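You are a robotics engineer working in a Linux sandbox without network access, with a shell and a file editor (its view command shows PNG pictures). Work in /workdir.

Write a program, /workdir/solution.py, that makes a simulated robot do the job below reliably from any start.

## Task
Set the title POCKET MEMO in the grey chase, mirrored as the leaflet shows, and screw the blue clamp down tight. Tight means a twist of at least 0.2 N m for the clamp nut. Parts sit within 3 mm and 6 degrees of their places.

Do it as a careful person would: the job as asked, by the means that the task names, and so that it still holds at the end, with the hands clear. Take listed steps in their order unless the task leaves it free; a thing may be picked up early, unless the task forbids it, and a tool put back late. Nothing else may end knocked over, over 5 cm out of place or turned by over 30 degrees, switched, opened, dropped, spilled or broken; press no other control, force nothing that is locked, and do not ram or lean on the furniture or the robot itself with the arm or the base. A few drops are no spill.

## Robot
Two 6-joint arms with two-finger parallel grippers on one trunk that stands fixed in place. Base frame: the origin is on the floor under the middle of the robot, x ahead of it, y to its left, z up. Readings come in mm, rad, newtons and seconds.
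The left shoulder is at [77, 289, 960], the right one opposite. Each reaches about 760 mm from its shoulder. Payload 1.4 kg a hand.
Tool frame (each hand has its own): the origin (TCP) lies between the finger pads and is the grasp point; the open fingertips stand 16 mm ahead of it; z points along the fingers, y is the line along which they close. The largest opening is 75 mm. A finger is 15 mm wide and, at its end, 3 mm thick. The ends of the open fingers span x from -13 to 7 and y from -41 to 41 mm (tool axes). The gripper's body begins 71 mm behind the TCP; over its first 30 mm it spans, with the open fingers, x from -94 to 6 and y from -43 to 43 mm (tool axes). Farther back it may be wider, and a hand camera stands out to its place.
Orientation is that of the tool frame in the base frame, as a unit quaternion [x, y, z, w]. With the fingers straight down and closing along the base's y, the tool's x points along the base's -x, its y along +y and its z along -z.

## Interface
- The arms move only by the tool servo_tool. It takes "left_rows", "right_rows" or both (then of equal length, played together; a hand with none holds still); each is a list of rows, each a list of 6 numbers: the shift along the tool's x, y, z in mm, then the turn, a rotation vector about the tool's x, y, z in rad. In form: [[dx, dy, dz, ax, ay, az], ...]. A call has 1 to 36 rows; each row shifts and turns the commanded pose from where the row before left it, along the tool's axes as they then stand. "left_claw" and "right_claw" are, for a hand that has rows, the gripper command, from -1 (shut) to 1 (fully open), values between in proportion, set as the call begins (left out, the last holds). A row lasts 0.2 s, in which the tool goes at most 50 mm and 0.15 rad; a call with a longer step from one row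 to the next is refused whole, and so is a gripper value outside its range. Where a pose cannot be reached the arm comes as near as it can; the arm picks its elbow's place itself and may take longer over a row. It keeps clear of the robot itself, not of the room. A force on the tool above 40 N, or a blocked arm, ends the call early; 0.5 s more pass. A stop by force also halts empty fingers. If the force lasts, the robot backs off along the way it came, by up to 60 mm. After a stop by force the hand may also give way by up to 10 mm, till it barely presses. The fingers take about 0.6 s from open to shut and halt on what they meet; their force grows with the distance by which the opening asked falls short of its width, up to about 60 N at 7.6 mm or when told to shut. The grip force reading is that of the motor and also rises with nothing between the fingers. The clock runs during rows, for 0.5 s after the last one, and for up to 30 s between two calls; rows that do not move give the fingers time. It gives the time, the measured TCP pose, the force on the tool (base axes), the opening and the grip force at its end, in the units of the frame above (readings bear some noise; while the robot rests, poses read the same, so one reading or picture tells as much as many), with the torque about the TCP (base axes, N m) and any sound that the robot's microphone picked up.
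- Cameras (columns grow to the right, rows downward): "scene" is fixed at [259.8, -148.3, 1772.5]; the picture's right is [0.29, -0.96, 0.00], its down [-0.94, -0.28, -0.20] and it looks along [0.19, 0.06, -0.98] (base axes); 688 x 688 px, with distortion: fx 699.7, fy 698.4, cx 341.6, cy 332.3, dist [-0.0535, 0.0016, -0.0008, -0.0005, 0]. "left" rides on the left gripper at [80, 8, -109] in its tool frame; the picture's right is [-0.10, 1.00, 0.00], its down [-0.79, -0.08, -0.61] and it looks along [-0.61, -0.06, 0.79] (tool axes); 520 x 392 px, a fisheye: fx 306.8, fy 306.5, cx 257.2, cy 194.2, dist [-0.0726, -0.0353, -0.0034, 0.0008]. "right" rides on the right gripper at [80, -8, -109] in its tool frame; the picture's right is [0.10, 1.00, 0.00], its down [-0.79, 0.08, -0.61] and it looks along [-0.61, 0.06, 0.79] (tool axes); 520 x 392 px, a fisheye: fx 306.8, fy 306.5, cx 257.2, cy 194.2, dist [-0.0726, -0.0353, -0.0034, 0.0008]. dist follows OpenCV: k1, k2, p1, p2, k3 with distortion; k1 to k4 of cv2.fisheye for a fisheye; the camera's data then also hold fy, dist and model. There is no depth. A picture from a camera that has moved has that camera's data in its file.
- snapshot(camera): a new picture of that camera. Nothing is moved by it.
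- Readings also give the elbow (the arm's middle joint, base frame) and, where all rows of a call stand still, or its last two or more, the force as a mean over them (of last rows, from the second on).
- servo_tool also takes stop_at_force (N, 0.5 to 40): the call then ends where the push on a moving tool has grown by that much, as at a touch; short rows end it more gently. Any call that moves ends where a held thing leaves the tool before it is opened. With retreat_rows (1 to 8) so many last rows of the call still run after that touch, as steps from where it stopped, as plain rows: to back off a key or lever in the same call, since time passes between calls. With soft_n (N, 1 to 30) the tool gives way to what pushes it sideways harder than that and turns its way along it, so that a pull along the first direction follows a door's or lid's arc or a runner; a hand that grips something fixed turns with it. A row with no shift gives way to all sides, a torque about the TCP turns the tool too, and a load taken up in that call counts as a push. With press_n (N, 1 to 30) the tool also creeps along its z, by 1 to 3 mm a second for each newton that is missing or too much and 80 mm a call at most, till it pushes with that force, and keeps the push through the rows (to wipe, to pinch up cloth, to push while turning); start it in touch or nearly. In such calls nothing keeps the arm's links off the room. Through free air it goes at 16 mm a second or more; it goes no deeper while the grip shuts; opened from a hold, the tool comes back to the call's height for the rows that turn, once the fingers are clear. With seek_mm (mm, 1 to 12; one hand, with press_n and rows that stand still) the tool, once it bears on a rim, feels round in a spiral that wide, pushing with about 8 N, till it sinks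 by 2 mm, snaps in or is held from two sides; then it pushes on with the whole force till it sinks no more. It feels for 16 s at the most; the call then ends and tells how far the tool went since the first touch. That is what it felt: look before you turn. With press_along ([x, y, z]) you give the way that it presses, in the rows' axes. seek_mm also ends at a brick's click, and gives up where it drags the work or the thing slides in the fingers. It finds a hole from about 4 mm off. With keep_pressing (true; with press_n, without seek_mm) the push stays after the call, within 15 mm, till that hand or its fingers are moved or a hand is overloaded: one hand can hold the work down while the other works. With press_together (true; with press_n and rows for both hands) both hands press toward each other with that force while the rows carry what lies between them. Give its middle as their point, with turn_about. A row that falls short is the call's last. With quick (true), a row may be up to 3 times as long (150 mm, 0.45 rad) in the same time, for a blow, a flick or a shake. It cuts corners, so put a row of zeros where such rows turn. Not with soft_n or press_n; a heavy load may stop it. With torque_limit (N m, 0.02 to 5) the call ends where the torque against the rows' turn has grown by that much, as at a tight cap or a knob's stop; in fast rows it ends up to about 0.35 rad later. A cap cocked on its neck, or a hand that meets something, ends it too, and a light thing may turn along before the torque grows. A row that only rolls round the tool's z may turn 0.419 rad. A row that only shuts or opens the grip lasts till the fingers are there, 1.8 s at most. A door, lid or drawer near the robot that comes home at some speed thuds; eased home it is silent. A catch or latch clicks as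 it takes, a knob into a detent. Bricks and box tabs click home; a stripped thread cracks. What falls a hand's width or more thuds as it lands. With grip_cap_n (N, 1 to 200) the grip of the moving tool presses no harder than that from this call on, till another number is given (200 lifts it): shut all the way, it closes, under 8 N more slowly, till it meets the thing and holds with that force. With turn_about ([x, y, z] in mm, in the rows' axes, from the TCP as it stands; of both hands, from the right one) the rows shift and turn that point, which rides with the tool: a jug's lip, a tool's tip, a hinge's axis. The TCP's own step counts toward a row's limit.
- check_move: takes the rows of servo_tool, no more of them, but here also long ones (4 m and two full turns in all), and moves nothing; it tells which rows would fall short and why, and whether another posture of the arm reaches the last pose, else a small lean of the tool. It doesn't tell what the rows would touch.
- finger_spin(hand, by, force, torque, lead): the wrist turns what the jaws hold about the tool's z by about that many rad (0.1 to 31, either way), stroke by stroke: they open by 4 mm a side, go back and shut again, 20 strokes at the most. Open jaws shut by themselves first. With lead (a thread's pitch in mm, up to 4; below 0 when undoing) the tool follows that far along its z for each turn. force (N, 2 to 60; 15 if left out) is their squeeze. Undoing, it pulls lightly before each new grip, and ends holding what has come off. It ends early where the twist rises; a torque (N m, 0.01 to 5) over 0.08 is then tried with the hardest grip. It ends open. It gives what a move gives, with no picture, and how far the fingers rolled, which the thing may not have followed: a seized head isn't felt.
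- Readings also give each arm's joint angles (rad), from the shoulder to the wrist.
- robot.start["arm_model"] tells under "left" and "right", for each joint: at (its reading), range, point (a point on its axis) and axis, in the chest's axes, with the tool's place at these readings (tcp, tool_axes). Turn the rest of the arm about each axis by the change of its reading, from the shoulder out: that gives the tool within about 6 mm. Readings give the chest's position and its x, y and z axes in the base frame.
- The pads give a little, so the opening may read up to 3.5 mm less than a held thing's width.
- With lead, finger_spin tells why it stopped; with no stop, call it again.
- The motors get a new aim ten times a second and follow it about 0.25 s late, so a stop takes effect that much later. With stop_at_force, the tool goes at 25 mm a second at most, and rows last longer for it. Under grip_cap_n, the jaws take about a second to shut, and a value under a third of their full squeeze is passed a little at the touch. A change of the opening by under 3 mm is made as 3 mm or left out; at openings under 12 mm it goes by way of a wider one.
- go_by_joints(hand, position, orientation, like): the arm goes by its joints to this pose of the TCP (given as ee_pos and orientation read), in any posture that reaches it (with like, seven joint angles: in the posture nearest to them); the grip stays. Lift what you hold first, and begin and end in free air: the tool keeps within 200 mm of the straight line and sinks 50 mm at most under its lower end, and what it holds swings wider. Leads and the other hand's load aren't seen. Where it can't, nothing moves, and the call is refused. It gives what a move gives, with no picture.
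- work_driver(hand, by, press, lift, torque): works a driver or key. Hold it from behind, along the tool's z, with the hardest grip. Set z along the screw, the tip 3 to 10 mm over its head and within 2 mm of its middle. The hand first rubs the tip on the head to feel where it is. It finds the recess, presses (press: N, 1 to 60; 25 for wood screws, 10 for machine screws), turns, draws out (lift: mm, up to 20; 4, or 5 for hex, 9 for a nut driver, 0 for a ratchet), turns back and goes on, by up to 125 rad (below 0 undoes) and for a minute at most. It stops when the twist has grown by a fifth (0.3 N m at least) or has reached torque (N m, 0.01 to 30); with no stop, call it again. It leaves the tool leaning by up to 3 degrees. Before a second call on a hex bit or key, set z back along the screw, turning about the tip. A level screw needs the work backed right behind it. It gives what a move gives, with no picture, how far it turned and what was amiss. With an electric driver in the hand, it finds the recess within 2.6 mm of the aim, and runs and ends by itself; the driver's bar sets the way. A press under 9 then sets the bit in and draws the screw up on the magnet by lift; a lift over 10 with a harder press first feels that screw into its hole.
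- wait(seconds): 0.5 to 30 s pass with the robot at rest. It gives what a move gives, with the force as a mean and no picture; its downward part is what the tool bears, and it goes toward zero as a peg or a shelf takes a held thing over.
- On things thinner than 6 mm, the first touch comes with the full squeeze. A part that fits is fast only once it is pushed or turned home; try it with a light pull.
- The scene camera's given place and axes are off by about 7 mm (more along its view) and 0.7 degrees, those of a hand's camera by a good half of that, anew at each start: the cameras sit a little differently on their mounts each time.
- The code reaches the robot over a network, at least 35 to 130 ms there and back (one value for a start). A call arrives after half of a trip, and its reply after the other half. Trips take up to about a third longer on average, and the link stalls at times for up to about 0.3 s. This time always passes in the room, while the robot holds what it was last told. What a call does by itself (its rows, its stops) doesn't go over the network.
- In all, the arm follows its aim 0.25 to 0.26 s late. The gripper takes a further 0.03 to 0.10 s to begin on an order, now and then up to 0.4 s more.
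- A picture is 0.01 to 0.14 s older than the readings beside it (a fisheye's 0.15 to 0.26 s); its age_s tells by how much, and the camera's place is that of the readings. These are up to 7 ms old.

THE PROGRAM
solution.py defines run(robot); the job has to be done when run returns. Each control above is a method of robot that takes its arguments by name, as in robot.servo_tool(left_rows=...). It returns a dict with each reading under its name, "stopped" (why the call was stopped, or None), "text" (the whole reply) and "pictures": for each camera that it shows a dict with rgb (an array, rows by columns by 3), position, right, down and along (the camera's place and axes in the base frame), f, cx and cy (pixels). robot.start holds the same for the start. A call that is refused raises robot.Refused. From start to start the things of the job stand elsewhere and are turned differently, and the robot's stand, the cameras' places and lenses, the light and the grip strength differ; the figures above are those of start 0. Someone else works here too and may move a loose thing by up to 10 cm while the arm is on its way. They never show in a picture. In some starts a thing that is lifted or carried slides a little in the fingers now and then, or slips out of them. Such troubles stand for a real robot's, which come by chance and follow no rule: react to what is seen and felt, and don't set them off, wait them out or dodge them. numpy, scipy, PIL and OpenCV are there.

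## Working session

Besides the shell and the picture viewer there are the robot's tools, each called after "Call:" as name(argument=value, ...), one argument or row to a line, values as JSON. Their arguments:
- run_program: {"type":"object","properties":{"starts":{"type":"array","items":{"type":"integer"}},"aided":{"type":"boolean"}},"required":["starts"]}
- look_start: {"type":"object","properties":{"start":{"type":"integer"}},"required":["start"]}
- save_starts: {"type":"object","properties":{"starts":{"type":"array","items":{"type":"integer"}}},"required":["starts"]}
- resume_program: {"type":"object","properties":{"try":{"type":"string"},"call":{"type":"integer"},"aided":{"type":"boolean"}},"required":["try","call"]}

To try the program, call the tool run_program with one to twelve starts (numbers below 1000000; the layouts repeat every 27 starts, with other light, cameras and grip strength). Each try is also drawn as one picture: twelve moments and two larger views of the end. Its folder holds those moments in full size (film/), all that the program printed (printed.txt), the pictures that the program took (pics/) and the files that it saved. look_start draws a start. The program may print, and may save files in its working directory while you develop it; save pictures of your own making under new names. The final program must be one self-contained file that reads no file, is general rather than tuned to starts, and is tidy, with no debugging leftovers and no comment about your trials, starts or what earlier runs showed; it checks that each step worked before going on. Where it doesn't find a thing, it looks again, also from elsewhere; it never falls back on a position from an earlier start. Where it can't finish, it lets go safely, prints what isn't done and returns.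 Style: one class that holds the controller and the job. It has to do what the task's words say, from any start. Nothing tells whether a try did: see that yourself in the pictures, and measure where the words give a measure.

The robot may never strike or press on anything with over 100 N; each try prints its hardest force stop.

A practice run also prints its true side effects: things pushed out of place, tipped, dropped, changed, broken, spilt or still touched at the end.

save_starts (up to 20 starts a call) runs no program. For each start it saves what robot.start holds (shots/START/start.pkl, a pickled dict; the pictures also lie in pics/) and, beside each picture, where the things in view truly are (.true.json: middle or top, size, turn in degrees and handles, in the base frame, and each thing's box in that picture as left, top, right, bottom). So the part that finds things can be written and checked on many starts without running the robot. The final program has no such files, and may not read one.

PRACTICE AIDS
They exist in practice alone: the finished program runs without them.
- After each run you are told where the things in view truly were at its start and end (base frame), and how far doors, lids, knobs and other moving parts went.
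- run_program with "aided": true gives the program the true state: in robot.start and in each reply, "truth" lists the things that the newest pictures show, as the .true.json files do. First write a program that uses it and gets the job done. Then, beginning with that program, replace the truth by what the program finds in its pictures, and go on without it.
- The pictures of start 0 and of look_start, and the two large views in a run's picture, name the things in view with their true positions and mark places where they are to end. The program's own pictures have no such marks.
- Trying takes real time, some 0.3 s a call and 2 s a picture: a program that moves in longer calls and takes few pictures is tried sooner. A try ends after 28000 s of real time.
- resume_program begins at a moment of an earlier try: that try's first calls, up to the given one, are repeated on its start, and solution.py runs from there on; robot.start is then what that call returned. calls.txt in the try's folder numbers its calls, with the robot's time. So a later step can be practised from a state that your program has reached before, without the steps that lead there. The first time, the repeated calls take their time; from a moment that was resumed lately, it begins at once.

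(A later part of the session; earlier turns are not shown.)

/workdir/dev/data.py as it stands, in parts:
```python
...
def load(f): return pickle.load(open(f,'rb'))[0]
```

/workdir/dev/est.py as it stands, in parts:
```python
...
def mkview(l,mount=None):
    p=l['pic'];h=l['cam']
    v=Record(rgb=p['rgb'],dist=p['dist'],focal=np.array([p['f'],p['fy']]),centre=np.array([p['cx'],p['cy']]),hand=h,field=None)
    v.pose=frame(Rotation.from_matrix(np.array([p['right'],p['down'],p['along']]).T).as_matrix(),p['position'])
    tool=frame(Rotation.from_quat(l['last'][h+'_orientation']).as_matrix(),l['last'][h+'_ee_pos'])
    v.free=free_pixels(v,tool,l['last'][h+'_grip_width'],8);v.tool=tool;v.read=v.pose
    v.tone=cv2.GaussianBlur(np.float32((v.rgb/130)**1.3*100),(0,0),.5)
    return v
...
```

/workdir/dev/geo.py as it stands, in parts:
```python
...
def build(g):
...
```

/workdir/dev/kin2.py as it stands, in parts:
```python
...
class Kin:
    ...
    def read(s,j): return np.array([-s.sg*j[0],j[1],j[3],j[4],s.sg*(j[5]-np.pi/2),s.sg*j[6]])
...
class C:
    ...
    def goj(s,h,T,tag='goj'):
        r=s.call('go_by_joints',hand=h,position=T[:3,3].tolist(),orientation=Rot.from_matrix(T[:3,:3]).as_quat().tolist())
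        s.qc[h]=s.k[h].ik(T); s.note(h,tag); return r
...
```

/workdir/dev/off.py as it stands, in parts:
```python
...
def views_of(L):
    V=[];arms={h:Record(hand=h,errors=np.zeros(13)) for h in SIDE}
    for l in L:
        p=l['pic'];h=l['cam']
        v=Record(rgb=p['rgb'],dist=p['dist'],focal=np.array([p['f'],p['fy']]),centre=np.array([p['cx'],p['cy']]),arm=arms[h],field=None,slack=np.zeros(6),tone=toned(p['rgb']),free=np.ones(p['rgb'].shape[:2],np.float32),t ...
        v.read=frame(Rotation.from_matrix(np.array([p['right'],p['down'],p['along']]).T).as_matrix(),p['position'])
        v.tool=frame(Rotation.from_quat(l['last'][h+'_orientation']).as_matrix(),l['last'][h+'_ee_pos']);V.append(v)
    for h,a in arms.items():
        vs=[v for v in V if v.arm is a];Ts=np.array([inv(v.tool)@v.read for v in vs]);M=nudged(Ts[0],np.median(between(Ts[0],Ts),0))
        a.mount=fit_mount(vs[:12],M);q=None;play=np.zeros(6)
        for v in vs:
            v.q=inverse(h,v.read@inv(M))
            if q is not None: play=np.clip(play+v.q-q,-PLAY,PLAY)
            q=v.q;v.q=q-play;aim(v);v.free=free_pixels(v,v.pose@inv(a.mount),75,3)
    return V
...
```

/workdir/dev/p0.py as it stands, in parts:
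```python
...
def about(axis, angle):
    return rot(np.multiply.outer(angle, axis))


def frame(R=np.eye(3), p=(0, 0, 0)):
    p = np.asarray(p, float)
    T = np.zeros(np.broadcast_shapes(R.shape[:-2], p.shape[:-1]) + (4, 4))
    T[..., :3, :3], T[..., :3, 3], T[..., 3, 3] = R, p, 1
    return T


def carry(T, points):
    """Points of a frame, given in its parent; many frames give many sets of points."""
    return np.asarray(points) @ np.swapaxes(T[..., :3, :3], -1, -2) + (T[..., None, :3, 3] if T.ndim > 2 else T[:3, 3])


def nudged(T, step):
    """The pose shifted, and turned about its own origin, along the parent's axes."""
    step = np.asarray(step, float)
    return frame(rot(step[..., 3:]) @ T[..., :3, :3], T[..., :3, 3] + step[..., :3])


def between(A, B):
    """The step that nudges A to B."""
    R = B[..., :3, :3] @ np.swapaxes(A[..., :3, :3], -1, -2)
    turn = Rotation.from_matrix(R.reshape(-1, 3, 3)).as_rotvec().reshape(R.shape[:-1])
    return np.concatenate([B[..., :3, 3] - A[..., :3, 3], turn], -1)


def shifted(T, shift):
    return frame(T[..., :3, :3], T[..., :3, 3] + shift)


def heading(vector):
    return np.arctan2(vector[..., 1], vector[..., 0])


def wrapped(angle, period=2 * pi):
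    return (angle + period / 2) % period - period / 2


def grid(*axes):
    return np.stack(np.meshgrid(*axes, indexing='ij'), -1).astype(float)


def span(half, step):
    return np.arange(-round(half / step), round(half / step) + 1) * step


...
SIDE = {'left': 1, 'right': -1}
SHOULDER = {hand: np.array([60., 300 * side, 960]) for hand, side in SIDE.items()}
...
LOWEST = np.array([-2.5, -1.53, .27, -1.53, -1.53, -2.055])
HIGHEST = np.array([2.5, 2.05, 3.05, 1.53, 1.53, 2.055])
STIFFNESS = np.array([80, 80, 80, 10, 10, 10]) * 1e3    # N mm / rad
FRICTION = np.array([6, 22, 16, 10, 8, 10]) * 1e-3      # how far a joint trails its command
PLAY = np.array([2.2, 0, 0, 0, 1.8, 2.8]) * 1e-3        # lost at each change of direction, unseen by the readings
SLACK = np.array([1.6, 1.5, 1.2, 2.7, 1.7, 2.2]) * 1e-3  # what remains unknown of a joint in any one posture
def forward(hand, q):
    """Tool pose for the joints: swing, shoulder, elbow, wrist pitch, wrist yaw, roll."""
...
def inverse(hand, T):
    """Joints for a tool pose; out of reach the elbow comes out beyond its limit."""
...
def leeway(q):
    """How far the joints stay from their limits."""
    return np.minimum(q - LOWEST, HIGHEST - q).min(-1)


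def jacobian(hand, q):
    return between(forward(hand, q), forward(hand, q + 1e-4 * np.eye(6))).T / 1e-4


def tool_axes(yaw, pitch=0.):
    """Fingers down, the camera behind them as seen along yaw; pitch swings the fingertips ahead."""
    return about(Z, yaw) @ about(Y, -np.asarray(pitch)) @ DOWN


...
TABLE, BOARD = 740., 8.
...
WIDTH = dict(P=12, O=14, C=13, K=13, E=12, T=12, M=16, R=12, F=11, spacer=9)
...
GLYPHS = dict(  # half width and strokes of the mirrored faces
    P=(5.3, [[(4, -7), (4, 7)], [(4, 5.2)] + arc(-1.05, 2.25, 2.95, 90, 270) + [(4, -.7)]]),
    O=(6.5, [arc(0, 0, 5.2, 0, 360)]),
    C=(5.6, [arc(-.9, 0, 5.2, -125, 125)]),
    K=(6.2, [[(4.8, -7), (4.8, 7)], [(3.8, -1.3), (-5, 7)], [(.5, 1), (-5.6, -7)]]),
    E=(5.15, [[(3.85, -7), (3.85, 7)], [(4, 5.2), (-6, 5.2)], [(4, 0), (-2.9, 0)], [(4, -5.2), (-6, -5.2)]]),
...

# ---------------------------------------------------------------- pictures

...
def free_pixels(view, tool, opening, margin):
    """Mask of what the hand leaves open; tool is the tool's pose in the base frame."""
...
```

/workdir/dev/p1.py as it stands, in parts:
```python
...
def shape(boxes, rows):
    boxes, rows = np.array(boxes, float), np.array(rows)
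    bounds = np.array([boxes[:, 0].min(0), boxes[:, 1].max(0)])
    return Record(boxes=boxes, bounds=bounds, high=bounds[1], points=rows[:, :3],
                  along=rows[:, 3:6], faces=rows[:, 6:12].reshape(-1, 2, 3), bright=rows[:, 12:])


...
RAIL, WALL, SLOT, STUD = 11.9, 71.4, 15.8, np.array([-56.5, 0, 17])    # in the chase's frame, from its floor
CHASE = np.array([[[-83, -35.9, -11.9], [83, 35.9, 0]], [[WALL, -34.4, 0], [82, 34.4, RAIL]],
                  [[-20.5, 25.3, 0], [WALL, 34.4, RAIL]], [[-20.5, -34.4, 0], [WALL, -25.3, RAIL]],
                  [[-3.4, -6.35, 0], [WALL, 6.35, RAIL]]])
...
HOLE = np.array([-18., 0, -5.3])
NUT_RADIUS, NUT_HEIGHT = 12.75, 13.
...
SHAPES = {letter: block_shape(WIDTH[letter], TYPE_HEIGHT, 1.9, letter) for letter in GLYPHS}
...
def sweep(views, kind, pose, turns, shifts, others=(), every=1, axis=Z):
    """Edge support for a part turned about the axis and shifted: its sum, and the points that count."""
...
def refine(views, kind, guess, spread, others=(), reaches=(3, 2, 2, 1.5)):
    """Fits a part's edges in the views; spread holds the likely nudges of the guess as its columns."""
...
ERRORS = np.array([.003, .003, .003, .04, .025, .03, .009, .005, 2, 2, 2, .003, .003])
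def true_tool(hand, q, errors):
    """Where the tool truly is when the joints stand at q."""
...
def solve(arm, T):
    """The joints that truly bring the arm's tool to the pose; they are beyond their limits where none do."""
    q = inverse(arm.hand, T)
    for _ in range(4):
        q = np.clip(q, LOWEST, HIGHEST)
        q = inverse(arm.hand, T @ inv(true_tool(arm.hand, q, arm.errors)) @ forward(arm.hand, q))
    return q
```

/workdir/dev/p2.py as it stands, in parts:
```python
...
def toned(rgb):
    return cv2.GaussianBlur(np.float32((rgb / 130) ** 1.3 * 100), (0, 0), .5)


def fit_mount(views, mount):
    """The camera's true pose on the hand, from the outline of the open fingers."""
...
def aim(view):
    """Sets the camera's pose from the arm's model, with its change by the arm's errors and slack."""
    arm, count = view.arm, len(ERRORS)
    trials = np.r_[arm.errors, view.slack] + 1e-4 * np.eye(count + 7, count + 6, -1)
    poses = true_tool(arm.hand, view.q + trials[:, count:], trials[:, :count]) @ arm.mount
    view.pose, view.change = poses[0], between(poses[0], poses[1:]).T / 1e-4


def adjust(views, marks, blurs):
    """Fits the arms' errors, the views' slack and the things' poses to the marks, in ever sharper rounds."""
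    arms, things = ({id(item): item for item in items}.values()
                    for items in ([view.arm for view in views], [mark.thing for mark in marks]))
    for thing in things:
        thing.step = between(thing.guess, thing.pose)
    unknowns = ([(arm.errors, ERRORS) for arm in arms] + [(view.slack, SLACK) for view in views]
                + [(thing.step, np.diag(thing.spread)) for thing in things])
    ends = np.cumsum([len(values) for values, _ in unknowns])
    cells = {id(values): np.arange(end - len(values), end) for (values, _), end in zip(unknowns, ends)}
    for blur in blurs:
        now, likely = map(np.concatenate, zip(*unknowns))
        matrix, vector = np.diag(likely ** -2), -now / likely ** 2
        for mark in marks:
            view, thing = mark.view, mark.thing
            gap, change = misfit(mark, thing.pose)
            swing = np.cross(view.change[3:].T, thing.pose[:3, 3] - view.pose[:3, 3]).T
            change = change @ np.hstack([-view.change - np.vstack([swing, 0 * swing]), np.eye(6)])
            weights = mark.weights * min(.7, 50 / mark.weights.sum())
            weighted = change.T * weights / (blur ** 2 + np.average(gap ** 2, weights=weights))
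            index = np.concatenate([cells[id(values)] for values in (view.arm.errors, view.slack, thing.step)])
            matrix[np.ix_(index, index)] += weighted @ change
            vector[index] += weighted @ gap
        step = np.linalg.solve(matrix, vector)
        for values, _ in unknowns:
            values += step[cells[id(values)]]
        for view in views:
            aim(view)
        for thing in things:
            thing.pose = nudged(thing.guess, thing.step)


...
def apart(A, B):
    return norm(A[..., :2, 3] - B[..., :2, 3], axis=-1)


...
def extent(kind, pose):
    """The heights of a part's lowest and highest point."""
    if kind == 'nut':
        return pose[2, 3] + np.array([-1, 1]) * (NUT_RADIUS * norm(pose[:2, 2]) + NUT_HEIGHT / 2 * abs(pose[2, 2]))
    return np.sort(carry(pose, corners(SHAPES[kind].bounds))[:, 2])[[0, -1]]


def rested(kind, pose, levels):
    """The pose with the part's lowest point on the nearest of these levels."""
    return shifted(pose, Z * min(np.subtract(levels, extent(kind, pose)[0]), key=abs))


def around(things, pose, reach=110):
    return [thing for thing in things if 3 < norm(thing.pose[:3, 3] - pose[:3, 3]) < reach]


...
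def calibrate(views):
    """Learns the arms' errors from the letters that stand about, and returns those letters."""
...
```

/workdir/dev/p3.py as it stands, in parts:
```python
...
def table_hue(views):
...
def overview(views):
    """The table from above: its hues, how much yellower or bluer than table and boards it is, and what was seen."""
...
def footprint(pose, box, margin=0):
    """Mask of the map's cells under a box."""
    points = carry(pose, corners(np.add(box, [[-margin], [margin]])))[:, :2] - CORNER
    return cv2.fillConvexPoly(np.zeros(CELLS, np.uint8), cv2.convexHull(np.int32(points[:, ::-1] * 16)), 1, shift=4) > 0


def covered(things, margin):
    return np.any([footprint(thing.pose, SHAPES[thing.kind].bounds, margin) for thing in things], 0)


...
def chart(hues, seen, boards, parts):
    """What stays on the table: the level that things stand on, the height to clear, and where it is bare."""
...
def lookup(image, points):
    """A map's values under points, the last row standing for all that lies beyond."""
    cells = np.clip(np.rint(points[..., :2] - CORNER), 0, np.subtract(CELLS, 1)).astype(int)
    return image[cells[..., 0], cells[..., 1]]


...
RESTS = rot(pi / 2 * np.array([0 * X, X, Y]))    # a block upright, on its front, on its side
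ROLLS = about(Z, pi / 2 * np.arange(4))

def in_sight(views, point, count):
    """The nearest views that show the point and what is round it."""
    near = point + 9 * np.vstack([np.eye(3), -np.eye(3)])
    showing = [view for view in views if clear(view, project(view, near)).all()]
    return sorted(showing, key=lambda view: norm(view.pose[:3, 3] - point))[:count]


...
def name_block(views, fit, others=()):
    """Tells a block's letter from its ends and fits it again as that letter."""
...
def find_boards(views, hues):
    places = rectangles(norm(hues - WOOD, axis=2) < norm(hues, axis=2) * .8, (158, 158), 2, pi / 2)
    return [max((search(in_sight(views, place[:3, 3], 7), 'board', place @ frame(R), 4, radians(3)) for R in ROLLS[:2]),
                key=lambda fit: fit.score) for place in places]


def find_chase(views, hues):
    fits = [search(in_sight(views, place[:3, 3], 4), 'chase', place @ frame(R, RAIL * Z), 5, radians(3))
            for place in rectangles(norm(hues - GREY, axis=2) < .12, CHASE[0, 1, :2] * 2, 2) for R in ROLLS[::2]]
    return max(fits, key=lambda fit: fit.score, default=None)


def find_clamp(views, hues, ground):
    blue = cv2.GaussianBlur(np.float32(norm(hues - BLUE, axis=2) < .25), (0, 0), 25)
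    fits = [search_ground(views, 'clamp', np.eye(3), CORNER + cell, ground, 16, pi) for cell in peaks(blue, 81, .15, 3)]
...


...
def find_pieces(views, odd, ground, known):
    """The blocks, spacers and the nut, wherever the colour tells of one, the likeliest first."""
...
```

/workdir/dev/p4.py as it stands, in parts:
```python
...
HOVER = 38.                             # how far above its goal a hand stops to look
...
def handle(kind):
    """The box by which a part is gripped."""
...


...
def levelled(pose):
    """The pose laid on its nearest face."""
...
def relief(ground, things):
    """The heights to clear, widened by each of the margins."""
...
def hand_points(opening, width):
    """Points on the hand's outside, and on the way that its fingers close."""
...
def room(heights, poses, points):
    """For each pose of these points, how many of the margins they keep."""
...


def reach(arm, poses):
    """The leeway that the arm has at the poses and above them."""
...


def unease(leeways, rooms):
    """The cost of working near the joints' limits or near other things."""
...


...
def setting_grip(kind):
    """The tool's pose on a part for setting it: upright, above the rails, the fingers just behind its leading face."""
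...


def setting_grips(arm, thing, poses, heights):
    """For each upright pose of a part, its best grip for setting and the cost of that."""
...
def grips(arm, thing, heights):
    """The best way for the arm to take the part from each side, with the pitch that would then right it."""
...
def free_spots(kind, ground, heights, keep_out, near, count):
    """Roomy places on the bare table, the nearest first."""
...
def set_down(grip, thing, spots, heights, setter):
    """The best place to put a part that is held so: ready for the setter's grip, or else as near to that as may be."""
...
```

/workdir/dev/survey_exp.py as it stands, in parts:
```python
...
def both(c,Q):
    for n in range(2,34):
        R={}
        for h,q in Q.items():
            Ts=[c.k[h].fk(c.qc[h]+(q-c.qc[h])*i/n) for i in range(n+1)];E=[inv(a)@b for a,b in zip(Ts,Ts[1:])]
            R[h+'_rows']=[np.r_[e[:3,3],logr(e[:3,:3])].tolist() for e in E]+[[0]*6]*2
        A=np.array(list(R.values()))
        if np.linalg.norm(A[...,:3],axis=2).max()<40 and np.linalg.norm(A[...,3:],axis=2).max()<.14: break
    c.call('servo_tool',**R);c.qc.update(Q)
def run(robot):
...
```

```bash
cd /workdir/dev; df -h /workdir | tail -1; du -sh ../runs; python3 - <<'E'
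s=open('p2.py').read()
s=s.replace("""    unknowns = ([(arm.errors, ERRORS) for arm in arms] + [(view.slack, SLACK) for view in views]
                + [(thing.step, np.diag(thing.spread)) for thing in things])
    ends = np.cumsum([len(values) for values, _ in unknowns])
    cells = {id(values): np.arange(end - len(values), end) for (values, _), end in zip(unknowns, ends)}
    for blur in blurs:
        now, likely = map(np.concatenate, zip(*unknowns))
        matrix, vector = np.diag(likely ** -2), -now / likely ** 2
""","""    unknowns = ([(arm.errors, arm.learnt, arm.doubt) for arm in arms] + [(view.slack, 0 * SLACK, SLACK) for view in views]
                + [(thing.step, 0 * thing.step, np.diag(thing.spread)) for thing in things])
    ends = np.cumsum([len(values) for values, _, _ in unknowns])
    cells = {id(values): np.arange(end - len(values), end) for (values, _, _), end in zip(unknowns, ends)}
    for blur in blurs:
        now, expected, doubt = map(np.concatenate, zip(*unknowns))
        matrix, vector = np.diag(doubt ** -2), (expected - now) / doubt ** 2
""").replace("for values, _ in unknowns:","for values, _, _ in unknowns:")
open('p2.py','w').write(s)
s=open('off.py').read().replace("errors=np.zeros(13))","errors=np.zeros(13),learnt=np.zeros(13),doubt=ERRORS)");open('off.py','w').write(s)
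s=open('p3.py').read()
s+='''

def take_stock(fits, there):
    """The likeliest fits that agree with the parts that the job has, beside those that are there."""
    things = list(there)
    for fit in sorted(fits, key=lambda fit: max(abs(fit.pose[1, 3]) - 450, 0) / 250 - fit.score):
        kinds = [thing.kind for thing in things] + [fit.kind]
        type_count = sum(kind in GLYPHS or kind == 'block' for kind in kinds)
        if (fit.score > (.4 if fit.kind == 'nut' else .52) and kinds.count(fit.kind) <= STOCK.get(fit.kind, 12)
                and type_count <= 12 and all(apart(fit.pose, thing.pose) > 13 for thing in things[len(there):])):
            things.append(part(fit))
    return things


def part(fit):
    return Record(kind=fit.kind, pose=fit.pose, seat=None, nick=0, known=False)
'''
s=s.replace("ROLLS = about","STOCK = dict(P=1, O=2, C=1, K=1, E=2, T=1, M=2, R=1, F=1, spacer=2, nut=1)\nROLLS = about")
open('p3.py','w').write(s)
s=open('p4.py').read()
s+='''

# ---------------------------------------------------------------- planning the chase's place

def seats():
    """The parts with their poses in the chase, in the leaflet's order."""
    for y, row in ((SLOT, 'POCKET'), (-SLOT, ['spacer', *'MEMO', 'spacer'])):
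        for kind, end in zip(row, WALL - np.cumsum([WIDTH[kind] for kind in row])):
            yield kind, frame(p=(end + WIDTH[kind] / 2, y, SHAPES[kind].high[2]))
    yield 'clamp', frame(p=(STUD[0] - HOLE[0], 0, SHAPES['clamp'].high[2]))
    yield 'nut', frame(p=STUD + Z * NUT_HEIGHT / 2)


def awkwardness(arm, poses):
    """How ill the arm works at a chase that lies so; it does best with the end wall facing its shoulder."""
    out = poses[..., :3, 3] - SHOULDER[arm.hand]
    askew = wrapped(heading(-poses[..., :3, 0]) - heading(out))
    return (askew / .35) ** 2 + (np.maximum(abs(norm(out[..., :2], axis=-1) - 345) - 25, 0) / 20) ** 2


def sites(arms, ground, pieces):
    """Places for the chase on the bare table, each with its cost and the pieces that stand in the way."""
    body = grid(span(95, 9.5), span(48, 9.6), [0]).reshape(-1, 3)
    for arm in arms:
        for swing, out, askew in grid(radians(np.arange(-25, 66, 5)), np.arange(310, 391, 20), span(1.5, .25)).reshape(-1, 3):
            swing *= -SIDE[arm.hand]
            place = SHOULDER[arm.hand] + about(Z, swing) @ (out, 0, 0)
            pose = frame(about(Z, swing + askew + pi), [*place[:2], TABLE + RAIL])
            if lookup(ground.bare, carry(pose, body)).all():
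                blockers = [piece for piece in pieces if (abs(carry(inv(pose), piece.pose[:3, 3])[:2])
                                                          < CHASE[0, 1, :2] + norm(SHAPES[piece.kind].high[:2]) + 14).all()]
                yield Record(pose=pose, blockers=blockers, cost=awkwardness(arm, pose) + 1.5 * len(blockers))


def haul(grip, chase, site, heights):
    """The tool's poses that carry the chase to the site clear of all, and how high that is; None if none do."""
    step = between(chase.pose, site.pose)
    body = grid(span(90, 9), span(43, 8.6), [0]).reshape(-1, 3)
    for turn in (step[5], step[5] - np.sign(step[5]) * 2 * pi):
        poses = nudged(levelled(chase.pose), np.linspace(0, 1, 25)[:, None] * np.r_[step[:2], 0, 0, 0, turn])
        lift = lookup(heights[..., -1], carry(poses, body)).max() - TABLE + 20
        tools = poses @ inv(levelled(chase.pose)) @ grip.tool
        if min(leeway(solve(grip.arm, shifted(tools, lift * Z))).min(), reach(grip.arm, tools[-1])) > .05:
            return Record(tools=tools, lift=lift, cost=lift / 20 + norm(step[:2]) / 150 + abs(turn) / 3)
    return None
'''
open('p4.py','w').write(s)
E
cat > p5.py <<'E'


# ---------------------------------------------------------------- the controller and the job

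CHASE_WEIGHT = 13.5    # N
OUTER_LOOKS = ((-8, 570, 860, 25, 0), (-8, 520, 860, 15, 0), (-8, 450, 860, 5, 0), (-8, 380, 880, -5, 0),
               (-8, 270, 880, -10, 0), (0, 400, 860, 0, -85))    # swing, reach, height, pitch and roll
INNER_LOOKS = ((40, 270, 880, -10, 0), (38, 380, 880, -5, 0), (35, 450, 860, 5, 0), (32, 520, 860, 15, 0),
               (27, 570, 860, 25, 0), (20, 480, 850, 0, 85))
PARK, DRAWN_IN = (-15, 300, 900, 0, 0), (0, 330, 900, 0, 0)


def posture(hand, swing, out, height, pitch, roll):
    """The joints for a tool this far out, with swing and roll counted inward, in degrees."""
    swing, roll = -SIDE[hand] * radians([swing, roll])
    place = SHOULDER[hand] + about(Z, swing) @ (out, 0, 0)
    return inverse(hand, frame(tool_axes(swing + roll, radians(pitch)), [*place[:2], height]))


def eased(count):
    return (1 - np.cos(pi * np.arange(1, count + 1) / count)) / 2


def paced(hand, waypoints, pace):
    """Joints for each row of a smooth move through the waypoints, at up to pace mm a row."""
    fine = np.vstack([np.linspace(a, b, 20, endpoint=False) for a, b in zip(waypoints, waypoints[1:])] + [waypoints[-1]])
    steps = between(forward(hand, fine[:-1]), forward(hand, fine[1:]))
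    rows = np.r_[0, np.cumsum(np.maximum(norm(steps[:, :3], axis=1) / pace, norm(steps[:, 3:], axis=1) / .0031 / pace))]
    speeds = np.minimum.reduce([np.arange(1, int(rows[-1]) + 4), np.arange(int(rows[-1]) + 3, 0, -1), np.full(int(rows[-1]) + 3, 3)])
    return np.stack([np.interp(np.cumsum(speeds) / speeds.sum() * rows[-1], rows, joint) for joint in fine.T], 1)


def require(condition, trouble):
    if not condition:
        raise RuntimeError(trouble)


class Typesetter:
    """Drives the two soft arms by what their cameras see, and does the job with them."""

    def __init__(self, robot):
        self.robot = robot
        self.arms = [Record(hand=hand, errors=0 * ERRORS, learnt=0 * ERRORS, doubt=ERRORS, green=None, q=None,
                            play=0 * PLAY, leads=np.outer([-1, 1], FRICTION + PLAY), load=0., held=None) for hand in SIDE]
        self.things, self.chase, self.ground, self.setter, self.surveys = [], None, None, None, 0
        self.note(robot.start)
        for arm in self.arms:
            arm.command, arm.parked = arm.q, False
            arm.mount = arm.given = inv(forward(arm.hand, arm.q)) @ self.camera_pose(robot.start['pictures'][arm.hand])

    # ------------------------------------------------------------ moving

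    def note(self, reply):
        for arm in self.arms:
            R = Rotation.from_quat(reply[arm.hand + '_orientation']).as_matrix()
            q = inverse(arm.hand, frame(R, reply[arm.hand + '_ee_pos']))
            if arm.q is not None:
                arm.play = np.clip(arm.play + q - arm.q, -PLAY, PLAY)
            arm.q, arm.opening = q, reply[arm.hand + '_grip_width']

    def call(self, name, **arguments):
        reply = getattr(self.robot, name)(**arguments)
        self.note(reply)
        return reply

    def tool(self, arm):
        return true_tool(arm.hand, arm.q - arm.play, arm.errors)

    def resync(self, arm):
        """Makes the commanded pose known again, by sending the arm to where it is."""
        q = np.clip(arm.q + self.sag(arm, arm.q) * arm.load, LOWEST, HIGHEST)
        pose = forward(arm.hand, q)
        self.call('go_by_joints', hand=arm.hand, position=pose[:3, 3].tolist(),
                  orientation=Rotation.from_matrix(pose[:3, :3]).as_quat().tolist())
        arm.command = q

    def sag(self, arm, q):
        """How far each newton in the hand pulls the joints off their command."""
        return jacobian(arm.hand, q)[2] / STIFFNESS

    def commands(self, arm, path, loads=None):
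        """The commands that draw the joints along the path against their friction and the load."""
        path = np.vstack([arm.q - arm.play, path])
        loads = np.r_[arm.load, np.full(len(path) - 1, arm.load) if loads is None else loads]
        sags = [self.sag(arm, q) * load if load else 0 for q, load in zip(path, loads)]
        lead, commands = arm.command - path[0] - sags[0], []
        for i, q in enumerate(path):
            ahead = path[i:] - path[max(i - 1, 0)]
            way = ahead[(abs(ahead) > 1.2e-3).argmax(0), range(6)]
            lead = np.where(abs(way) > 1.2e-3, np.where(way > 0, arm.leads[1], arm.leads[0]), lead)
            commands.append(q + lead + sags[i])
        arm.load = loads[-1]
        return np.clip(commands, LOWEST, HIGHEST)

    def play(self, plans, opening=None):
        """Runs the arms' commands together, a row each; a row that is too long is split."""
        count = max(len(commands) for _, commands in plans)
        table = np.stack([np.vstack([arm.command, commands] + [commands[-1]] * (count - len(commands)))
                          for arm, commands in plans], 1)
        while True:
            poses = np.stack([forward(arm.hand, table[:, i]) for i, (arm, _) in enumerate(plans)], 1)
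            rows = between(np.eye(4), inv(poses[:-1]) @ poses[1:])
            long = np.flatnonzero(((norm(rows[..., :3], axis=2) > 49) | (norm(rows[..., 3:], axis=2) > .148)).any(1))
            if not len(long):
                break
            table = np.insert(table, long + 1, (table[long] + table[long + 1]) / 2, 0)
        for start in range(0, len(rows), 36):
            orders = {arm.hand + '_rows': rows[start:start + 36, i].tolist() for i, (arm, _) in enumerate(plans)}
            if opening is not None:
                orders.update({arm.hand + '_claw': min(opening / 37.5 - 1, 1) for arm, _ in plans})
            reply = self.call('servo_tool', **orders)
            for i, (arm, _) in enumerate(plans):
                arm.command = table[min(start + 36, len(rows)), i]
                if reply['stopped']:
                    arm.load *= arm.opening > 3
                    self.resync(arm)
            require(not reply['stopped'], f"a move was stopped: {reply['stopped']}")

    def set_fingers(self, arm, opening):
        self.play([(arm, [arm.command])], opening)

    def glide(self, arm, goal, pace=9., load=None, free=True):
        """Moves the tool in a straight line; a move through free air shows how far the joints trail."""
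        start, before = self.tool(arm), arm.q
        step = between(start, goal)
        shares = eased(int(max(norm(step[:3]) / pace, norm(step[3:]) / .07)) + 2)
        path = solve(arm, nudged(start, shares[:, None] * step))
        require(leeway(path).min() > -.02, 'a place is out of reach')
        self.play([(arm, self.commands(arm, np.vstack([path, path[-1]]), None if load is None else np.full(len(path) + 1, load)))])
        if free and not arm.load:
            for joint in np.flatnonzero(abs(path[-1] - path[len(path) // 2]) > 4e-3):
                way = int(path[-1, joint] > path[len(path) // 2, joint])
                trail = (arm.command - arm.q + arm.play)[joint] * (2 * way - 1)
                if (arm.q - before)[joint] * (2 * way - 1) > 0:
                    arm.leads[way, joint] += .4 * (np.clip(trail, 0, 2.5 * FRICTION[joint]) * (2 * way - 1) - arm.leads[way, joint])

    def lift(self, arm, height, **manner):
        self.glide(arm, shifted(self.tool(arm), height * Z), **manner)

    def weigh(self, arm, load):
        """Takes a load up or lets it down, staying in place."""
        self.play([(arm, self.commands(arm, np.tile(arm.q - arm.play, (6, 1)), np.linspace(arm.load, load, 7)[1:]))])

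    def trim(self, arm, point, shift, turn):
        """Moves a point that the hand carries a little across, and turns it, by the wrist alone."""
        change = jacobian(arm.hand, arm.q)[:, 3:]
        across = (change[:3] + np.cross(change[3:].T, point - self.tool(arm)[:3, 3]).T)[:2]
        step = np.r_[0, 0, 0, np.linalg.solve(np.vstack([across, change[5]]), [*shift[:2], turn])]
        self.play([(arm, self.commands(arm, arm.q - arm.play + np.r_[eased(3), 1][:, None] * step))])

    def route(self, arm, goal):
        """Waypoints to the goal's joints, drawn in and up as far as the things between require."""
        ends = np.array([arm.q - arm.play, goal])
        drawn = np.where([1, 0, 0, 0, 0, 1], ends, posture(arm.hand, *DRAWN_IN))
        if self.ground is None:
            return ends
        heights, points = self.heights(arm.held), hand_points(arm.opening + 10, 0)
        if arm.held:
            points = np.vstack([points, carry(arm.carried, SHAPES[arm.held.kind].points)])
        for share in (0, .2, .4, .7, 1):
            waypoints = np.vstack([ends[0], ends + share * (drawn - ends), ends[1]])
            poses = true_tool(arm.hand, paced(arm.hand, waypoints, 10), arm.errors)
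            away = np.minimum(*(norm(between(poses[end], poses) * (1, 1, 1, 90, 90, 90), axis=1) for end in (0, -1)))
            if (room(heights, shifted(poses, -np.minimum(away / 3, 12)[:, None] * Z), points) >= np.clip(away / 8 - 1, 0, 3.5)).all():
                break
        return waypoints

    def swing(self, goals, opening=None):
        """Sends arms to new joints at speed."""
        self.play([(arm, self.commands(arm, paced(arm.hand, self.route(arm, q), 40))) for arm, q in goals], opening)
        for arm, _ in goals:
            arm.parked = False

    def park(self, arms):
        arms = [arm for arm in arms if not arm.parked]
        if arms:
            self.swing([(arm, posture(arm.hand, *PARK)) for arm in arms])
        for arm in arms:
            arm.parked = True

    def travel(self, arm, goal, opening=None):
        self.park([other for other in self.arms if other is not arm])
        q = solve(arm, goal)
        require(leeway(q) > -.02, 'a place is out of reach')
        self.swing([(arm, q)], opening)

    # ------------------------------------------------------------ seeing

    @staticmethod
    def camera_pose(picture):
        axes = np.array([picture['right'], picture['down'], picture['along']]).T
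        return frame(Rotation.from_matrix(axes).as_matrix(), picture['position'])

    def rest(self):
        """Waits until the arms stand still, as a picture is older than the readings."""
        for _ in range(5):
            before = [self.tool(arm) for arm in self.arms]
            self.call('wait', seconds=.5)
            if max(norm(between(pose, self.tool(arm))[:3]) for pose, arm in zip(before, self.arms)) < 1:
                break

    def snap(self, arm):
        picture = self.robot.snapshot(camera=arm.hand)['pictures'][arm.hand]
        view = Record(arm=arm, rgb=picture['rgb'], tone=toned(picture['rgb']), field=None, slack=0 * SLACK,
                      focal=np.array([picture['f'], picture['fy']]), centre=np.array([picture['cx'], picture['cy']]),
                      dist=picture['dist'], q=inverse(arm.hand, self.camera_pose(picture) @ inv(arm.given)) - arm.play)
        self.develop(view)
        return view

    @staticmethod
    def develop(view):
        aim(view)
        view.tool = view.pose @ inv(view.arm.mount)
        view.free = free_pixels(view, view.tool, view.arm.opening, 3)

    def look(self, arm):
        self.rest()
        return self.snap(arm)

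    def heights(self, without=None):
        return relief(self.ground, [thing for thing in self.things if thing is not without])

    def survey(self):
        """Looks over the whole table with both hands, each time from other places, and finds all anew."""
        views, change = [], np.array([5, -22, 0, 0, 8]) * (0, 1, .5, 1.5)[self.surveys % 4]
        self.surveys += 1
        self.park(self.arms if self.ground else [])
        for looks in zip(OUTER_LOOKS + INNER_LOOKS, INNER_LOOKS + OUTER_LOOKS):
            self.swing([(arm, posture(arm.hand, *(look + change))) for arm, look in zip(self.arms, looks)], 75)
            self.rest()
            views += [self.snap(arm) for arm in self.arms]
        for arm in self.arms:
            own = [view for view in views if view.arm is arm]
            if arm.mount is arm.given:
                mount = fit_mount(own, arm.given)
                require(mount is not None, "the fingers can't be made out")
                arm.mount = mount
            for view in own:
                self.develop(view)
            arm.green = table_hue(own)
        letters = calibrate(views)
        if self.ground is None:
            require(len(letters) > 3, 'too few letters are in sight')
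            for arm in self.arms:
                arm.learnt, arm.doubt = arm.errors.copy(), ERRORS / 30
        self.find_all(views)

    def find_all(self, views):
        hues, odd, seen = overview(views)
        boards, chase = find_boards(views, hues), find_chase(views, hues)
        seated = [thing for thing in self.things if thing.seat is not None]
        if self.chase:
            again = search(in_sight(views, self.chase.pose[:3, 3], 4), 'chase', self.chase.pose, 8, radians(4), seated)
            chase = again if again.score > .3 and not (chase and chase.score > again.score + .1) else chase
        require(chase and chase.score > .3, 'the chase is not in sight')
        self.chase = part(chase)
        self.things = [self.chase] + seated
        self.move_seated()
        self.ground = chart(hues, seen, boards, self.things)
        if not any(thing.kind == 'clamp' for thing in seated):
            clamp = find_clamp(views, hues, self.ground)
            self.things += [part(clamp)] if clamp and clamp.score > .35 else []
            self.ground = chart(hues, seen, boards, self.things)
        self.things = take_stock(find_pieces(views, odd, self.ground, self.things), self.things)

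    def move_seated(self):
        for thing in self.things:
            if thing.seat is not None:
                thing.pose = self.chase.pose @ thing.seat

    def track(self, view, thing, reach=7, turn=radians(10)):
        """Finds a part again in a near view, about where it should be."""
        guess, others = thing.pose, around([other for other in self.things if other is not thing], thing.pose)
        if abs(guess[2, :3]).max() > .985:
            levels = (self.chase.pose[2, 3],) if thing.seat is not None else (TABLE, TABLE + BOARD)
            guess = rested(thing.kind, levelled(guess), levels)
        fit = search([view], thing.kind, guess, reach, turn * (thing.kind != 'nut'), others)
        require(fit.score > (.25 if thing is self.chase else .36) and fit.count > .25 * len(SHAPES[thing.kind].points),
                f'the {thing.kind} is not where it was')
        thing.pose = fit.pose
        if thing is self.chase:
            self.move_seated()
        return fit

    def check_grip(self, view):
        """Sees how the part sits between the fingers."""
        arm, thing, axes = view.arm, view.arm.held, view.tool[:3, :3]
        require(abs(arm.opening - arm.width + 1.5) < 3, f'the {thing.kind} has slipped out of the fingers')
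        spread = np.kron(np.eye(2), axes) @ np.diag([1, .4, 1.5, *radians([.5, 2, .5])])
        guess = view.tool @ arm.carried
        shifts = grid(span(4, 1), span(1, 1), span(7, 1)).reshape(-1, 3)
        turns = span(radians(24), radians(4))
        support, count = sweep([view], thing.kind, guess, turns, shifts @ axes.T, axis=axes[:, 1])
        merit = support / (count + 10) - .002 * (shifts ** 2 @ (2, 1, .5)) - .5 * turns[:, None] ** 2
        turn, shift = np.unravel_index(merit.argmax(), merit.shape)
        fit = refine([view], thing.kind, nudged(guess, np.r_[axes @ shifts[shift], turns[turn] * axes[:, 1]]), spread)
        if fit.score > .35:
            arm.carried = inv(view.tool) @ fit.pose
        thing.pose = view.tool @ arm.carried
        return fit

    # ------------------------------------------------------------ taking and putting

    def take(self, grip, thing):
        """Comes down on a part, correcting by sight, and shuts the fingers on it."""
        arm, planned = grip.arm, thing.pose
        self.travel(arm, shifted(grip.tool, HOVER * Z), grip.opening)
        height = HOVER
        for _ in range(6):
            view = self.look(arm)
            self.track(view, thing, 9 if height else 4)
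            change = between(planned, thing.pose) * (1, 1, 1, 0, 0, 1)
            goal = nudged(planned, change) @ inv(planned) @ grip.tool
            miss = between(view.tool, shifted(goal, height * Z))
            if not height and norm(miss[:3]) < 1.6 and abs(miss[5]) < .05:
                break
            require(height or miss[2] > -5, f'the fingers stand on something at the {thing.kind}')
            height = 0 if norm(miss[:2]) < 3.5 and abs(miss[5]) < .1 else height
            self.glide(arm, shifted(goal, height * Z))
        require(not height and norm(miss[:3]) < 3.5, f"the hand doesn't get to the {thing.kind}")
        arm.carried = inv(view.tool) @ goal @ grip.carried
        arm.carried[1, 3] = grip.carried[1, 3]
        arm.carried[:3, :3], arm.width = grip.carried[:3, :3], grip.width
        self.set_fingers(arm, 0)
        require(abs(arm.opening - grip.width + 1.5) < 3, f'the fingers have missed the {thing.kind}')
        arm.held = thing

    def pick(self, grip, thing):
        self.take(grip, thing)
        self.lift(grip.arm, HOVER)
        self.check_grip(self.look(grip.arm))

    def release(self, arm, gap=11):
        """Opens the fingers a little and draws the hand up."""
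        arm.held.pose, arm.held = self.tool(arm) @ arm.carried, None
        self.set_fingers(arm, arm.width + gap)
        self.lift(arm, HOVER)

    def put(self, arm, tool):
        """Sets what the arm holds down on the table."""
        thing = arm.held
        self.travel(arm, shifted(tool, HOVER * Z))
        self.check_grip(self.look(arm))
        self.glide(arm, shifted(tool, (TABLE - 1 - extent(thing.kind, tool @ arm.carried)[0]) * Z), free=False)
        self.release(arm)
        thing.pose = levelled(thing.pose)
        self.track(self.look(arm), thing, 9, radians(20))

    def spots(self, thing, heights, keep_out=False):
        near = SHOULDER[self.setter.hand][:2] + (280, -100 * SIDE[self.setter.hand])
        return free_spots(thing.kind, self.ground, heights, covered([self.chase], 12) | keep_out, near, 40)

    def stage(self, thing, keep_out=False):
        """Brings a part nearer to standing upright, in the open, and turned as the setter needs it."""
        heights, best = self.heights(thing), None
        spots = self.spots(thing, heights, keep_out)
        for grip in sorted((grip for arm in self.arms for grip in grips(arm, thing, heights)), key=lambda grip: grip.cost):
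            if best and grip.cost > best.total - 1.5:
                break
            place = set_down(grip, thing, spots, heights, self.setter)
            if place and (not best or grip.cost + place.cost < best.total):
                best = Record(grip=grip, place=place, total=grip.cost + place.cost)
        require(best, f'no hand gets at the {thing.kind}')
        self.pick(best.grip, thing)
        best.grip.carried = best.grip.arm.carried
        self.put(best.grip.arm, (set_down(best.grip, thing, spots, heights, self.setter) or best.place).tool)

    # ------------------------------------------------------------ the chase

    def site_chase(self):
        """Brings the chase to where one arm reaches all of it well."""
        for _ in range(12):
            self.setter = min(self.arms, key=lambda arm: awkwardness(arm, self.chase.pose))
            if awkwardness(self.setter, self.chase.pose) < 2.5 + self.surveys / 2:
                return
            heights, best = self.heights(self.chase), None
            holds = [grip for arm in self.arms for grip in grips(arm, self.chase, heights)]
            pieces = [thing for thing in self.things if thing is not self.chase and thing.seat is None]
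            for site in sorted(sites(self.arms, self.ground, pieces), key=lambda site: site.cost):
                if best and site.cost > best.total - 3:
                    break
                for grip in holds:
                    way = haul(grip, self.chase, site, heights)
                    if way and (not best or site.cost + grip.cost + way.cost < best.total):
                        best = Record(site=site, grip=grip, way=way, total=site.cost + grip.cost + way.cost)
            require(best, "the chase can't be brought within reach")
            self.setter = min(self.arms, key=lambda arm: awkwardness(arm, best.site.pose))
            if best.site.blockers:
                self.stage(best.site.blockers[0], footprint(best.site.pose, CHASE[0], 22))
            else:
                self.carry_chase(best.grip, best.way)
        require(False, "the chase doesn't come to its place")

    def carry_chase(self, grip, way):
        arm = grip.arm
        self.take(grip, self.chase)
        self.weigh(arm, CHASE_WEIGHT)
        for _ in range(3):
            self.glide(arm, shifted(way.tools[0], way.lift * Z), 6)
            sag = self.sag(arm, arm.q)
            arm.load += (way.tools[0, 2, 3] + way.lift - self.tool(arm)[2, 3]) / (sag ** 2 @ STIFFNESS)
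            require(7 < arm.load < 22, "the chase doesn't come up")
            if self.tool(arm)[2, 3] > way.tools[0, 2, 3] + way.lift - 4:
                break
        path = solve(arm, shifted(way.tools, way.lift * Z))
        self.play([(arm, self.commands(arm, paced(arm.hand, np.vstack([arm.q - arm.play, path[1:]]), 18)))])
        self.glide(arm, way.tools[-1], 5)
        self.weigh(arm, 0)
        self.release(arm, 10)
        self.track(self.look(arm), self.chase, 14, radians(7))

    # ------------------------------------------------------------ setting

    def fetch(self, kind):
        """Gets a part of this kind into the setter's hand, held for setting."""
        for _ in range(6):
            fitting = [thing for thing in self.things if thing.kind == kind and thing.seat is None]
            if not fitting and kind in GLYPHS:
                unread = [thing for thing in self.things if thing.kind == 'block']
                require(unread, f'no {kind} is in sight')
                self.identify(unread[0])
                continue
            require(fitting, f'no {kind} is in sight')
            options = [(thing, *setting_grips(self.setter, thing, thing.pose[None], self.heights(thing))) for thing in fitting]
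            thing, (tool,), (cost,) = min(options, key=lambda option: option[2][0])
            if cost > 2.2:
                self.stage(thing)
                continue
            width, carried = np.ptp(handle(kind)[:, 1]), inv(setting_grip(kind))
            thing.pose = tool @ carried
            self.pick(Record(arm=self.setter, tool=tool, opening=width + 16, width=width, carried=carried), thing)
            return thing
        require(False, f"the {kind} doesn't come to hand")

    def peek(self, point, yaw):
        """A near view of a point, looking along yaw as nearly as an arm can."""
        turn, pitch, height = grid(span(1.6, .2), radians(np.arange(0, 41, 10)), [35, 50]).reshape(-1, 3).T
        R = tool_axes(yaw + turn, pitch)
        tools = frame(R, point + R @ (-15, 0, 0) + height[:, None] * Z)
        rooms = room(self.heights(), shifted(tools, -8 * Z), hand_points(75, 75))
        costs = [unease(leeway(solve(arm, tools)), rooms) + 2 * turn ** 2 + 3 * (pitch - .4) ** 2 + height / 50 for arm in self.arms]
        arm, best = np.unravel_index(np.argmin(costs), np.shape(costs))
        require(np.isfinite(costs[arm][best]), 'a place is out of sight')
        self.travel(self.arms[arm], tools[best], 75)
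        return self.look(self.arms[arm])

    def identify(self, thing):
        """Reads the letter on a block that doesn't stand upright."""
        others = around(self.things, thing.pose)
        for end in (-1, 1):
            view = self.peek(thing.pose[:3, 3], heading(end * thing.pose[:3, 2]))
            named = name_block([view], self.track(view, thing), others)
            if named.kind != 'block':
                thing.kind, thing.pose = named.kind, named.pose
                return
        self.stage(thing)

    def line_up(self, arm, seat, height, tolerance):
        """Holds the part this high above a pose in the chase, within the tolerance along and across it."""
        thing = arm.held
        for _ in range(7):
            view = self.look(arm)
            self.check_grip(view)
            self.track(view, self.chase, 5, radians(2))
            goal, foot = shifted(self.chase.pose @ seat, height * Z), HOLE if thing.kind == 'clamp' else -Z * SHAPES[thing.kind].high
            miss = (carry(goal, foot) - carry(thing.pose, foot)) @ goal[:3, :3]
            turn = between(thing.pose, goal)[5] * (thing.kind != 'nut')
            if norm(miss[:2]) > 4 or abs(miss[2]) > 3:
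                self.glide(arm, goal @ inv(arm.carried))
            elif (abs(miss[:2]) > tolerance).any() or abs(turn) > .02:
                self.trim(arm, carry(thing.pose, foot), goal[:3, :2] @ (miss[:2] * (abs(miss[:2]) > np.divide(tolerance, 2))), turn)
            else:
                break
        return extent(thing.kind, thing.pose)[0] - self.chase.pose[2, 3]

    def sink(self, arm, depth, pace=5):
        """Lowers the hand, and tells how far it fell short."""
        level = self.tool(arm)[2, 3] - depth
        self.lift(arm, -depth, pace=pace, free=False)
        return self.tool(arm)[2, 3] - level

    def set_block(self, kind, seat):
        """Lowers a block into its slot a little short of its place, and slides it home."""
        arm, thing, short = self.setter, self.fetch(kind), shifted(seat, -4 * X)
        self.travel(arm, shifted(self.chase.pose @ short, 32 * Z) @ inv(arm.carried))
        height = self.line_up(arm, short, 32, (1.5, 1.2))
        self.sink(arm, height - RAIL - 3)
        for _ in range(4):
            if self.sink(arm, self.line_up(arm, short, RAIL + 3, (1.8, .5)) + .5) < 6:
                break
            self.lift(arm, 3 + RAIL - (self.tool(arm) @ arm.carried)[2, 3] + (self.chase.pose @ seat)[2, 3])
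        else:
            require(False, f"the {kind} doesn't go into its slot")
        self.glide(arm, shifted(self.tool(arm), self.chase.pose[:3, :3] @ (self.lack(arm, seat) + 2.5, 0, 0)), 2.5, free=False)
        self.release(arm, 8)
        self.confirm(arm, thing, seat)

    def lack(self, arm, seat):
        return (inv(self.chase.pose @ seat) @ self.tool(arm) @ arm.carried)[0, 3] * -1

    def confirm(self, arm, thing, seat):
        """Sees that a part stands in its seat, and notes how."""
        view = self.look(arm)
        self.track(view, self.chase, 5, radians(2))
        thing.seat, thing.pose = seat, self.chase.pose @ seat
        try:
            self.track(view, thing, 4, radians(5))
        except RuntimeError:
            thing.seat = None
            raise
        thing.seat = inv(self.chase.pose) @ thing.pose

    def recover(self):
        """Lets go of what the hands hold and draws them up."""
        for arm in self.arms:
            if arm.held:
                arm.load = 0
                self.release(arm)
            elif self.tool(arm)[2, 3] < TABLE + 70:
                self.set_fingers(arm, arm.opening + 8)
                self.lift(arm, HOVER)

    def work(self):
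        todo, lost = list(seats())[:12], True
        for _ in range(20):
            try:
                if lost:
                    self.recover()
                    self.survey()
                self.site_chase()
                while todo:
                    self.set_block(*todo[0])
                    todo.pop(0)
                break
            except RuntimeError as trouble:
                print('Trying again:', trouble)
        self.park(self.arms)


def run(robot):
    Typesetter(robot).work()
E
cat > tail.py <<'E'


# ---- development logging
import pickle, time, traceback, functools
np.set_printoptions(precision=1, suppress=True, linewidth=200)
LOG, OUT, ST = [], open('dev.txt', 'w'), Record(t=0, n=0, pic=0, depth=0, truth=None, t0=time.time(), me=None)
def say(*a): print('%5.0f p%03d ' % (ST.t, ST.pic) + ' ' * ST.depth + ' '.join(map(str, a)), file=OUT, flush=True)
def pp(T): return '(%.1f %.1f %.1f y%.1f t%.1f)' % (*T[:3, 3], np.degrees(heading(T[:3, 0])), np.degrees(np.arccos(np.clip(abs(T[2, 2]), 0, 1))))
def dd(d): return '[%.1f %.1f %.1f|%.1f %.1f %.1f]' % (*d[:3], *np.degrees(d[3:]))
def true_of(pose):
    c = [t for t in ST.truth or [] if 'centre' in t and norm(np.array(t['centre'][:2]) - pose[:2, 3]) < 12 and 'board' not in t['name']]
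    return ' T:%s %s y%d t%d' % (c[0]['name'][:8], (np.array(c[0]['centre']) - pose[:3, 3]).round(1), c[0]['yaw'], c[0]['tilt']) if c else ''
def slim(x):
    if isinstance(x, Record): return Record(**{k: slim(v) for k, v in vars(x).items() if k not in ('marks', 'rgb', 'tone', 'field', 'free', 'change')})
    if isinstance(x, list): return [slim(v) for v in x]
    return x.copy() if isinstance(x, np.ndarray) else x
class Spy:
    def __init__(s, r): s.r = r; s.start = r.start; s.Refused = r.Refused
    def __getattr__(s, name):
        def f(**k):
            r = getattr(s.r, name)(**k); ST.n += 1; ST.t = r.get('clock', ST.t); ST.last = r if 'clock' in r else ST.last
            if name == 'snapshot': ST.pic += 1; ST.truth = r.get('truth')
            if r.get('stopped'): say('STOP', name, r['stopped'])
            if name not in ('servo_tool', 'snapshot', 'wait', 'go_by_joints') or 'press_n' in k or r.get('stopped'):
                say(name, {a: b for a, b in k.items() if 'rows' not in a}, '|'.join(l for l in r['text'].split('\n') if not l.startswith(('left_', 'right_', 'chest', 'left j', 'right j', 'clock', 'truth'))))
            return r
        return f
def wrap(name, before=None, after=None):
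    g = getattr(Typesetter, name, None)
    if g is None: return
    def f(s, *a, **k):
        if before: say(name, before(s, *a, **k))
        ST.depth += 1
        try: r = g(s, *a, **k)
        finally: ST.depth -= 1
        if after: say(name, after(s, r, *a, **k))
        return r
    setattr(Typesetter, name, f)
def snapped(s, v, arm): LOG.append(('view', ST.pic, slim(v), slim(s.things), ST.truth)); return v
_snap = Typesetter.snap
Typesetter.snap = lambda s, arm: snapped(s, _snap(s, arm), arm)
_search = search
def search(*a, **k): ST.fit = _search(*a, **k); return ST.fit
_require = require
def require(c, t):
    if not c: say('TROUBLE', t, 'lastfit %.2f/%d' % (ST.fit.score, ST.fit.count) if hasattr(ST, 'fit') else ''); LOG.append(('trouble', ST.pic, t))
    _require(c, t)
def found(s, r, views):
    LOG.append(('survey', ST.pic, slim(views), slim(s.things), Record(**{k: np.float16(v) if v.dtype == float else v for k, v in vars(s.ground).items()}), slim(s.arms)))
    return ' '.join('%s%s' % (t.kind, pp(t.pose).split(' t')[0] + ('L)' if abs(t.pose[2, 2]) < .9 else ')')) for t in s.things if t.seat is None) + ' call %d' % ST.n
wrap('find_all', after=found)
wrap('track', after=lambda s, r, v, t, *a, **k: LOG.append(('fit', ST.pic, slim(r))) or '%s %.2f/%d %s%s' % (t.kind, r.score, r.count, pp(r.pose), true_of(r.pose)))
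wrap('check_grip', after=lambda s, r, v: LOG.append(('fit', ST.pic, slim(r))) or '%.2f/%d w%.1f at %s pitch %.1f%s' % (r.score, r.count, v.arm.opening, v.arm.carried[:3, 3], np.degrees(np.arctan2(v.arm.carried[0, 2], -v.arm.carried[2, 2])), true_of(r.pose)))
wrap('glide', after=lambda s, r, arm, goal, *a, **k: 'miss %s%s' % (dd(between(s.tool(arm), goal)), ' load %.1f' % arm.load if arm.load else ''))
wrap('trim', before=lambda s, arm, p, sh, t: '%s %.1f' % (sh[:2], np.degrees(t)))
wrap('take', before=lambda s, g, t: '%s %s %s tool %s open %d cost %.1f call %d' % (t.kind, g.arm.hand, pp(t.pose), pp(g.tool), g.opening, getattr(g, 'cost', 0), ST.n))
wrap('put', before=lambda s, arm, tool: pp(tool))
wrap('carry_chase', before=lambda s, g, w: 'lift %d to %s' % (w.lift, pp(w.tools[-1])))
wrap('set_block', before=lambda s, k, seat: '%s ======== call %d' % (k, ST.n))
wrap('confirm', after=lambda s, r, arm, t, seat: '%s OFF %s' % (t.kind, dd(between(seat, t.seat))))
wrap('identify', after=lambda s, r, t: t.kind)
wrap('sink', after=lambda s, r, arm, d, *a, **k: 'by %.1f short %.1f' % (d, r))
def run(robot):
    me = ST.me = Typesetter(Spy(robot))
    try: DEV(me)
    except Exception: say(traceback.format_exc()); print(traceback.format_exc()[-600:])
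    finally:
        say('END real %.0f s cpu %.0f calls %d' % (time.time() - ST.t0, time.process_time(), ST.n), [(a.leads * 1e3).round() for a in me.arms])
        pickle.dump(LOG, open('log.pkl', 'wb'))
def DEV(me): me.work()
E
cat > build.sh <<'E'
#!/bin/bash
# build.sh [extra.py] : development build; build.sh final : the clean program
cd /workdir/dev
if [ "$1" = final ]; then cat p0.py p1.py p2.py p3.py p4.py p5.py > ../solution.py; else cat p0.py p1.py p2.py p3.py p4.py p5.py tail.py $1 > ../solution.py; fi
python3 -m py_compile ../solution.py && wc -l ../solution.py
E
chmod +x build.sh; cat > x1.py <<'E'
_seats = seats
def seats(): return list(_seats())[:3]
_rec = Typesetter.recover
def rec(s):
    ST.rec = getattr(ST, 'rec', 0) + 1
    if ST.rec > 2: raise SystemError('enough')
    _rec(s)
Typesetter.recover = rec
E
./build.sh x1.py
```

```text
/dev/vda        252G  7.0G   75G   9% /
4.9G	../runs
1691 ../solution.py
```

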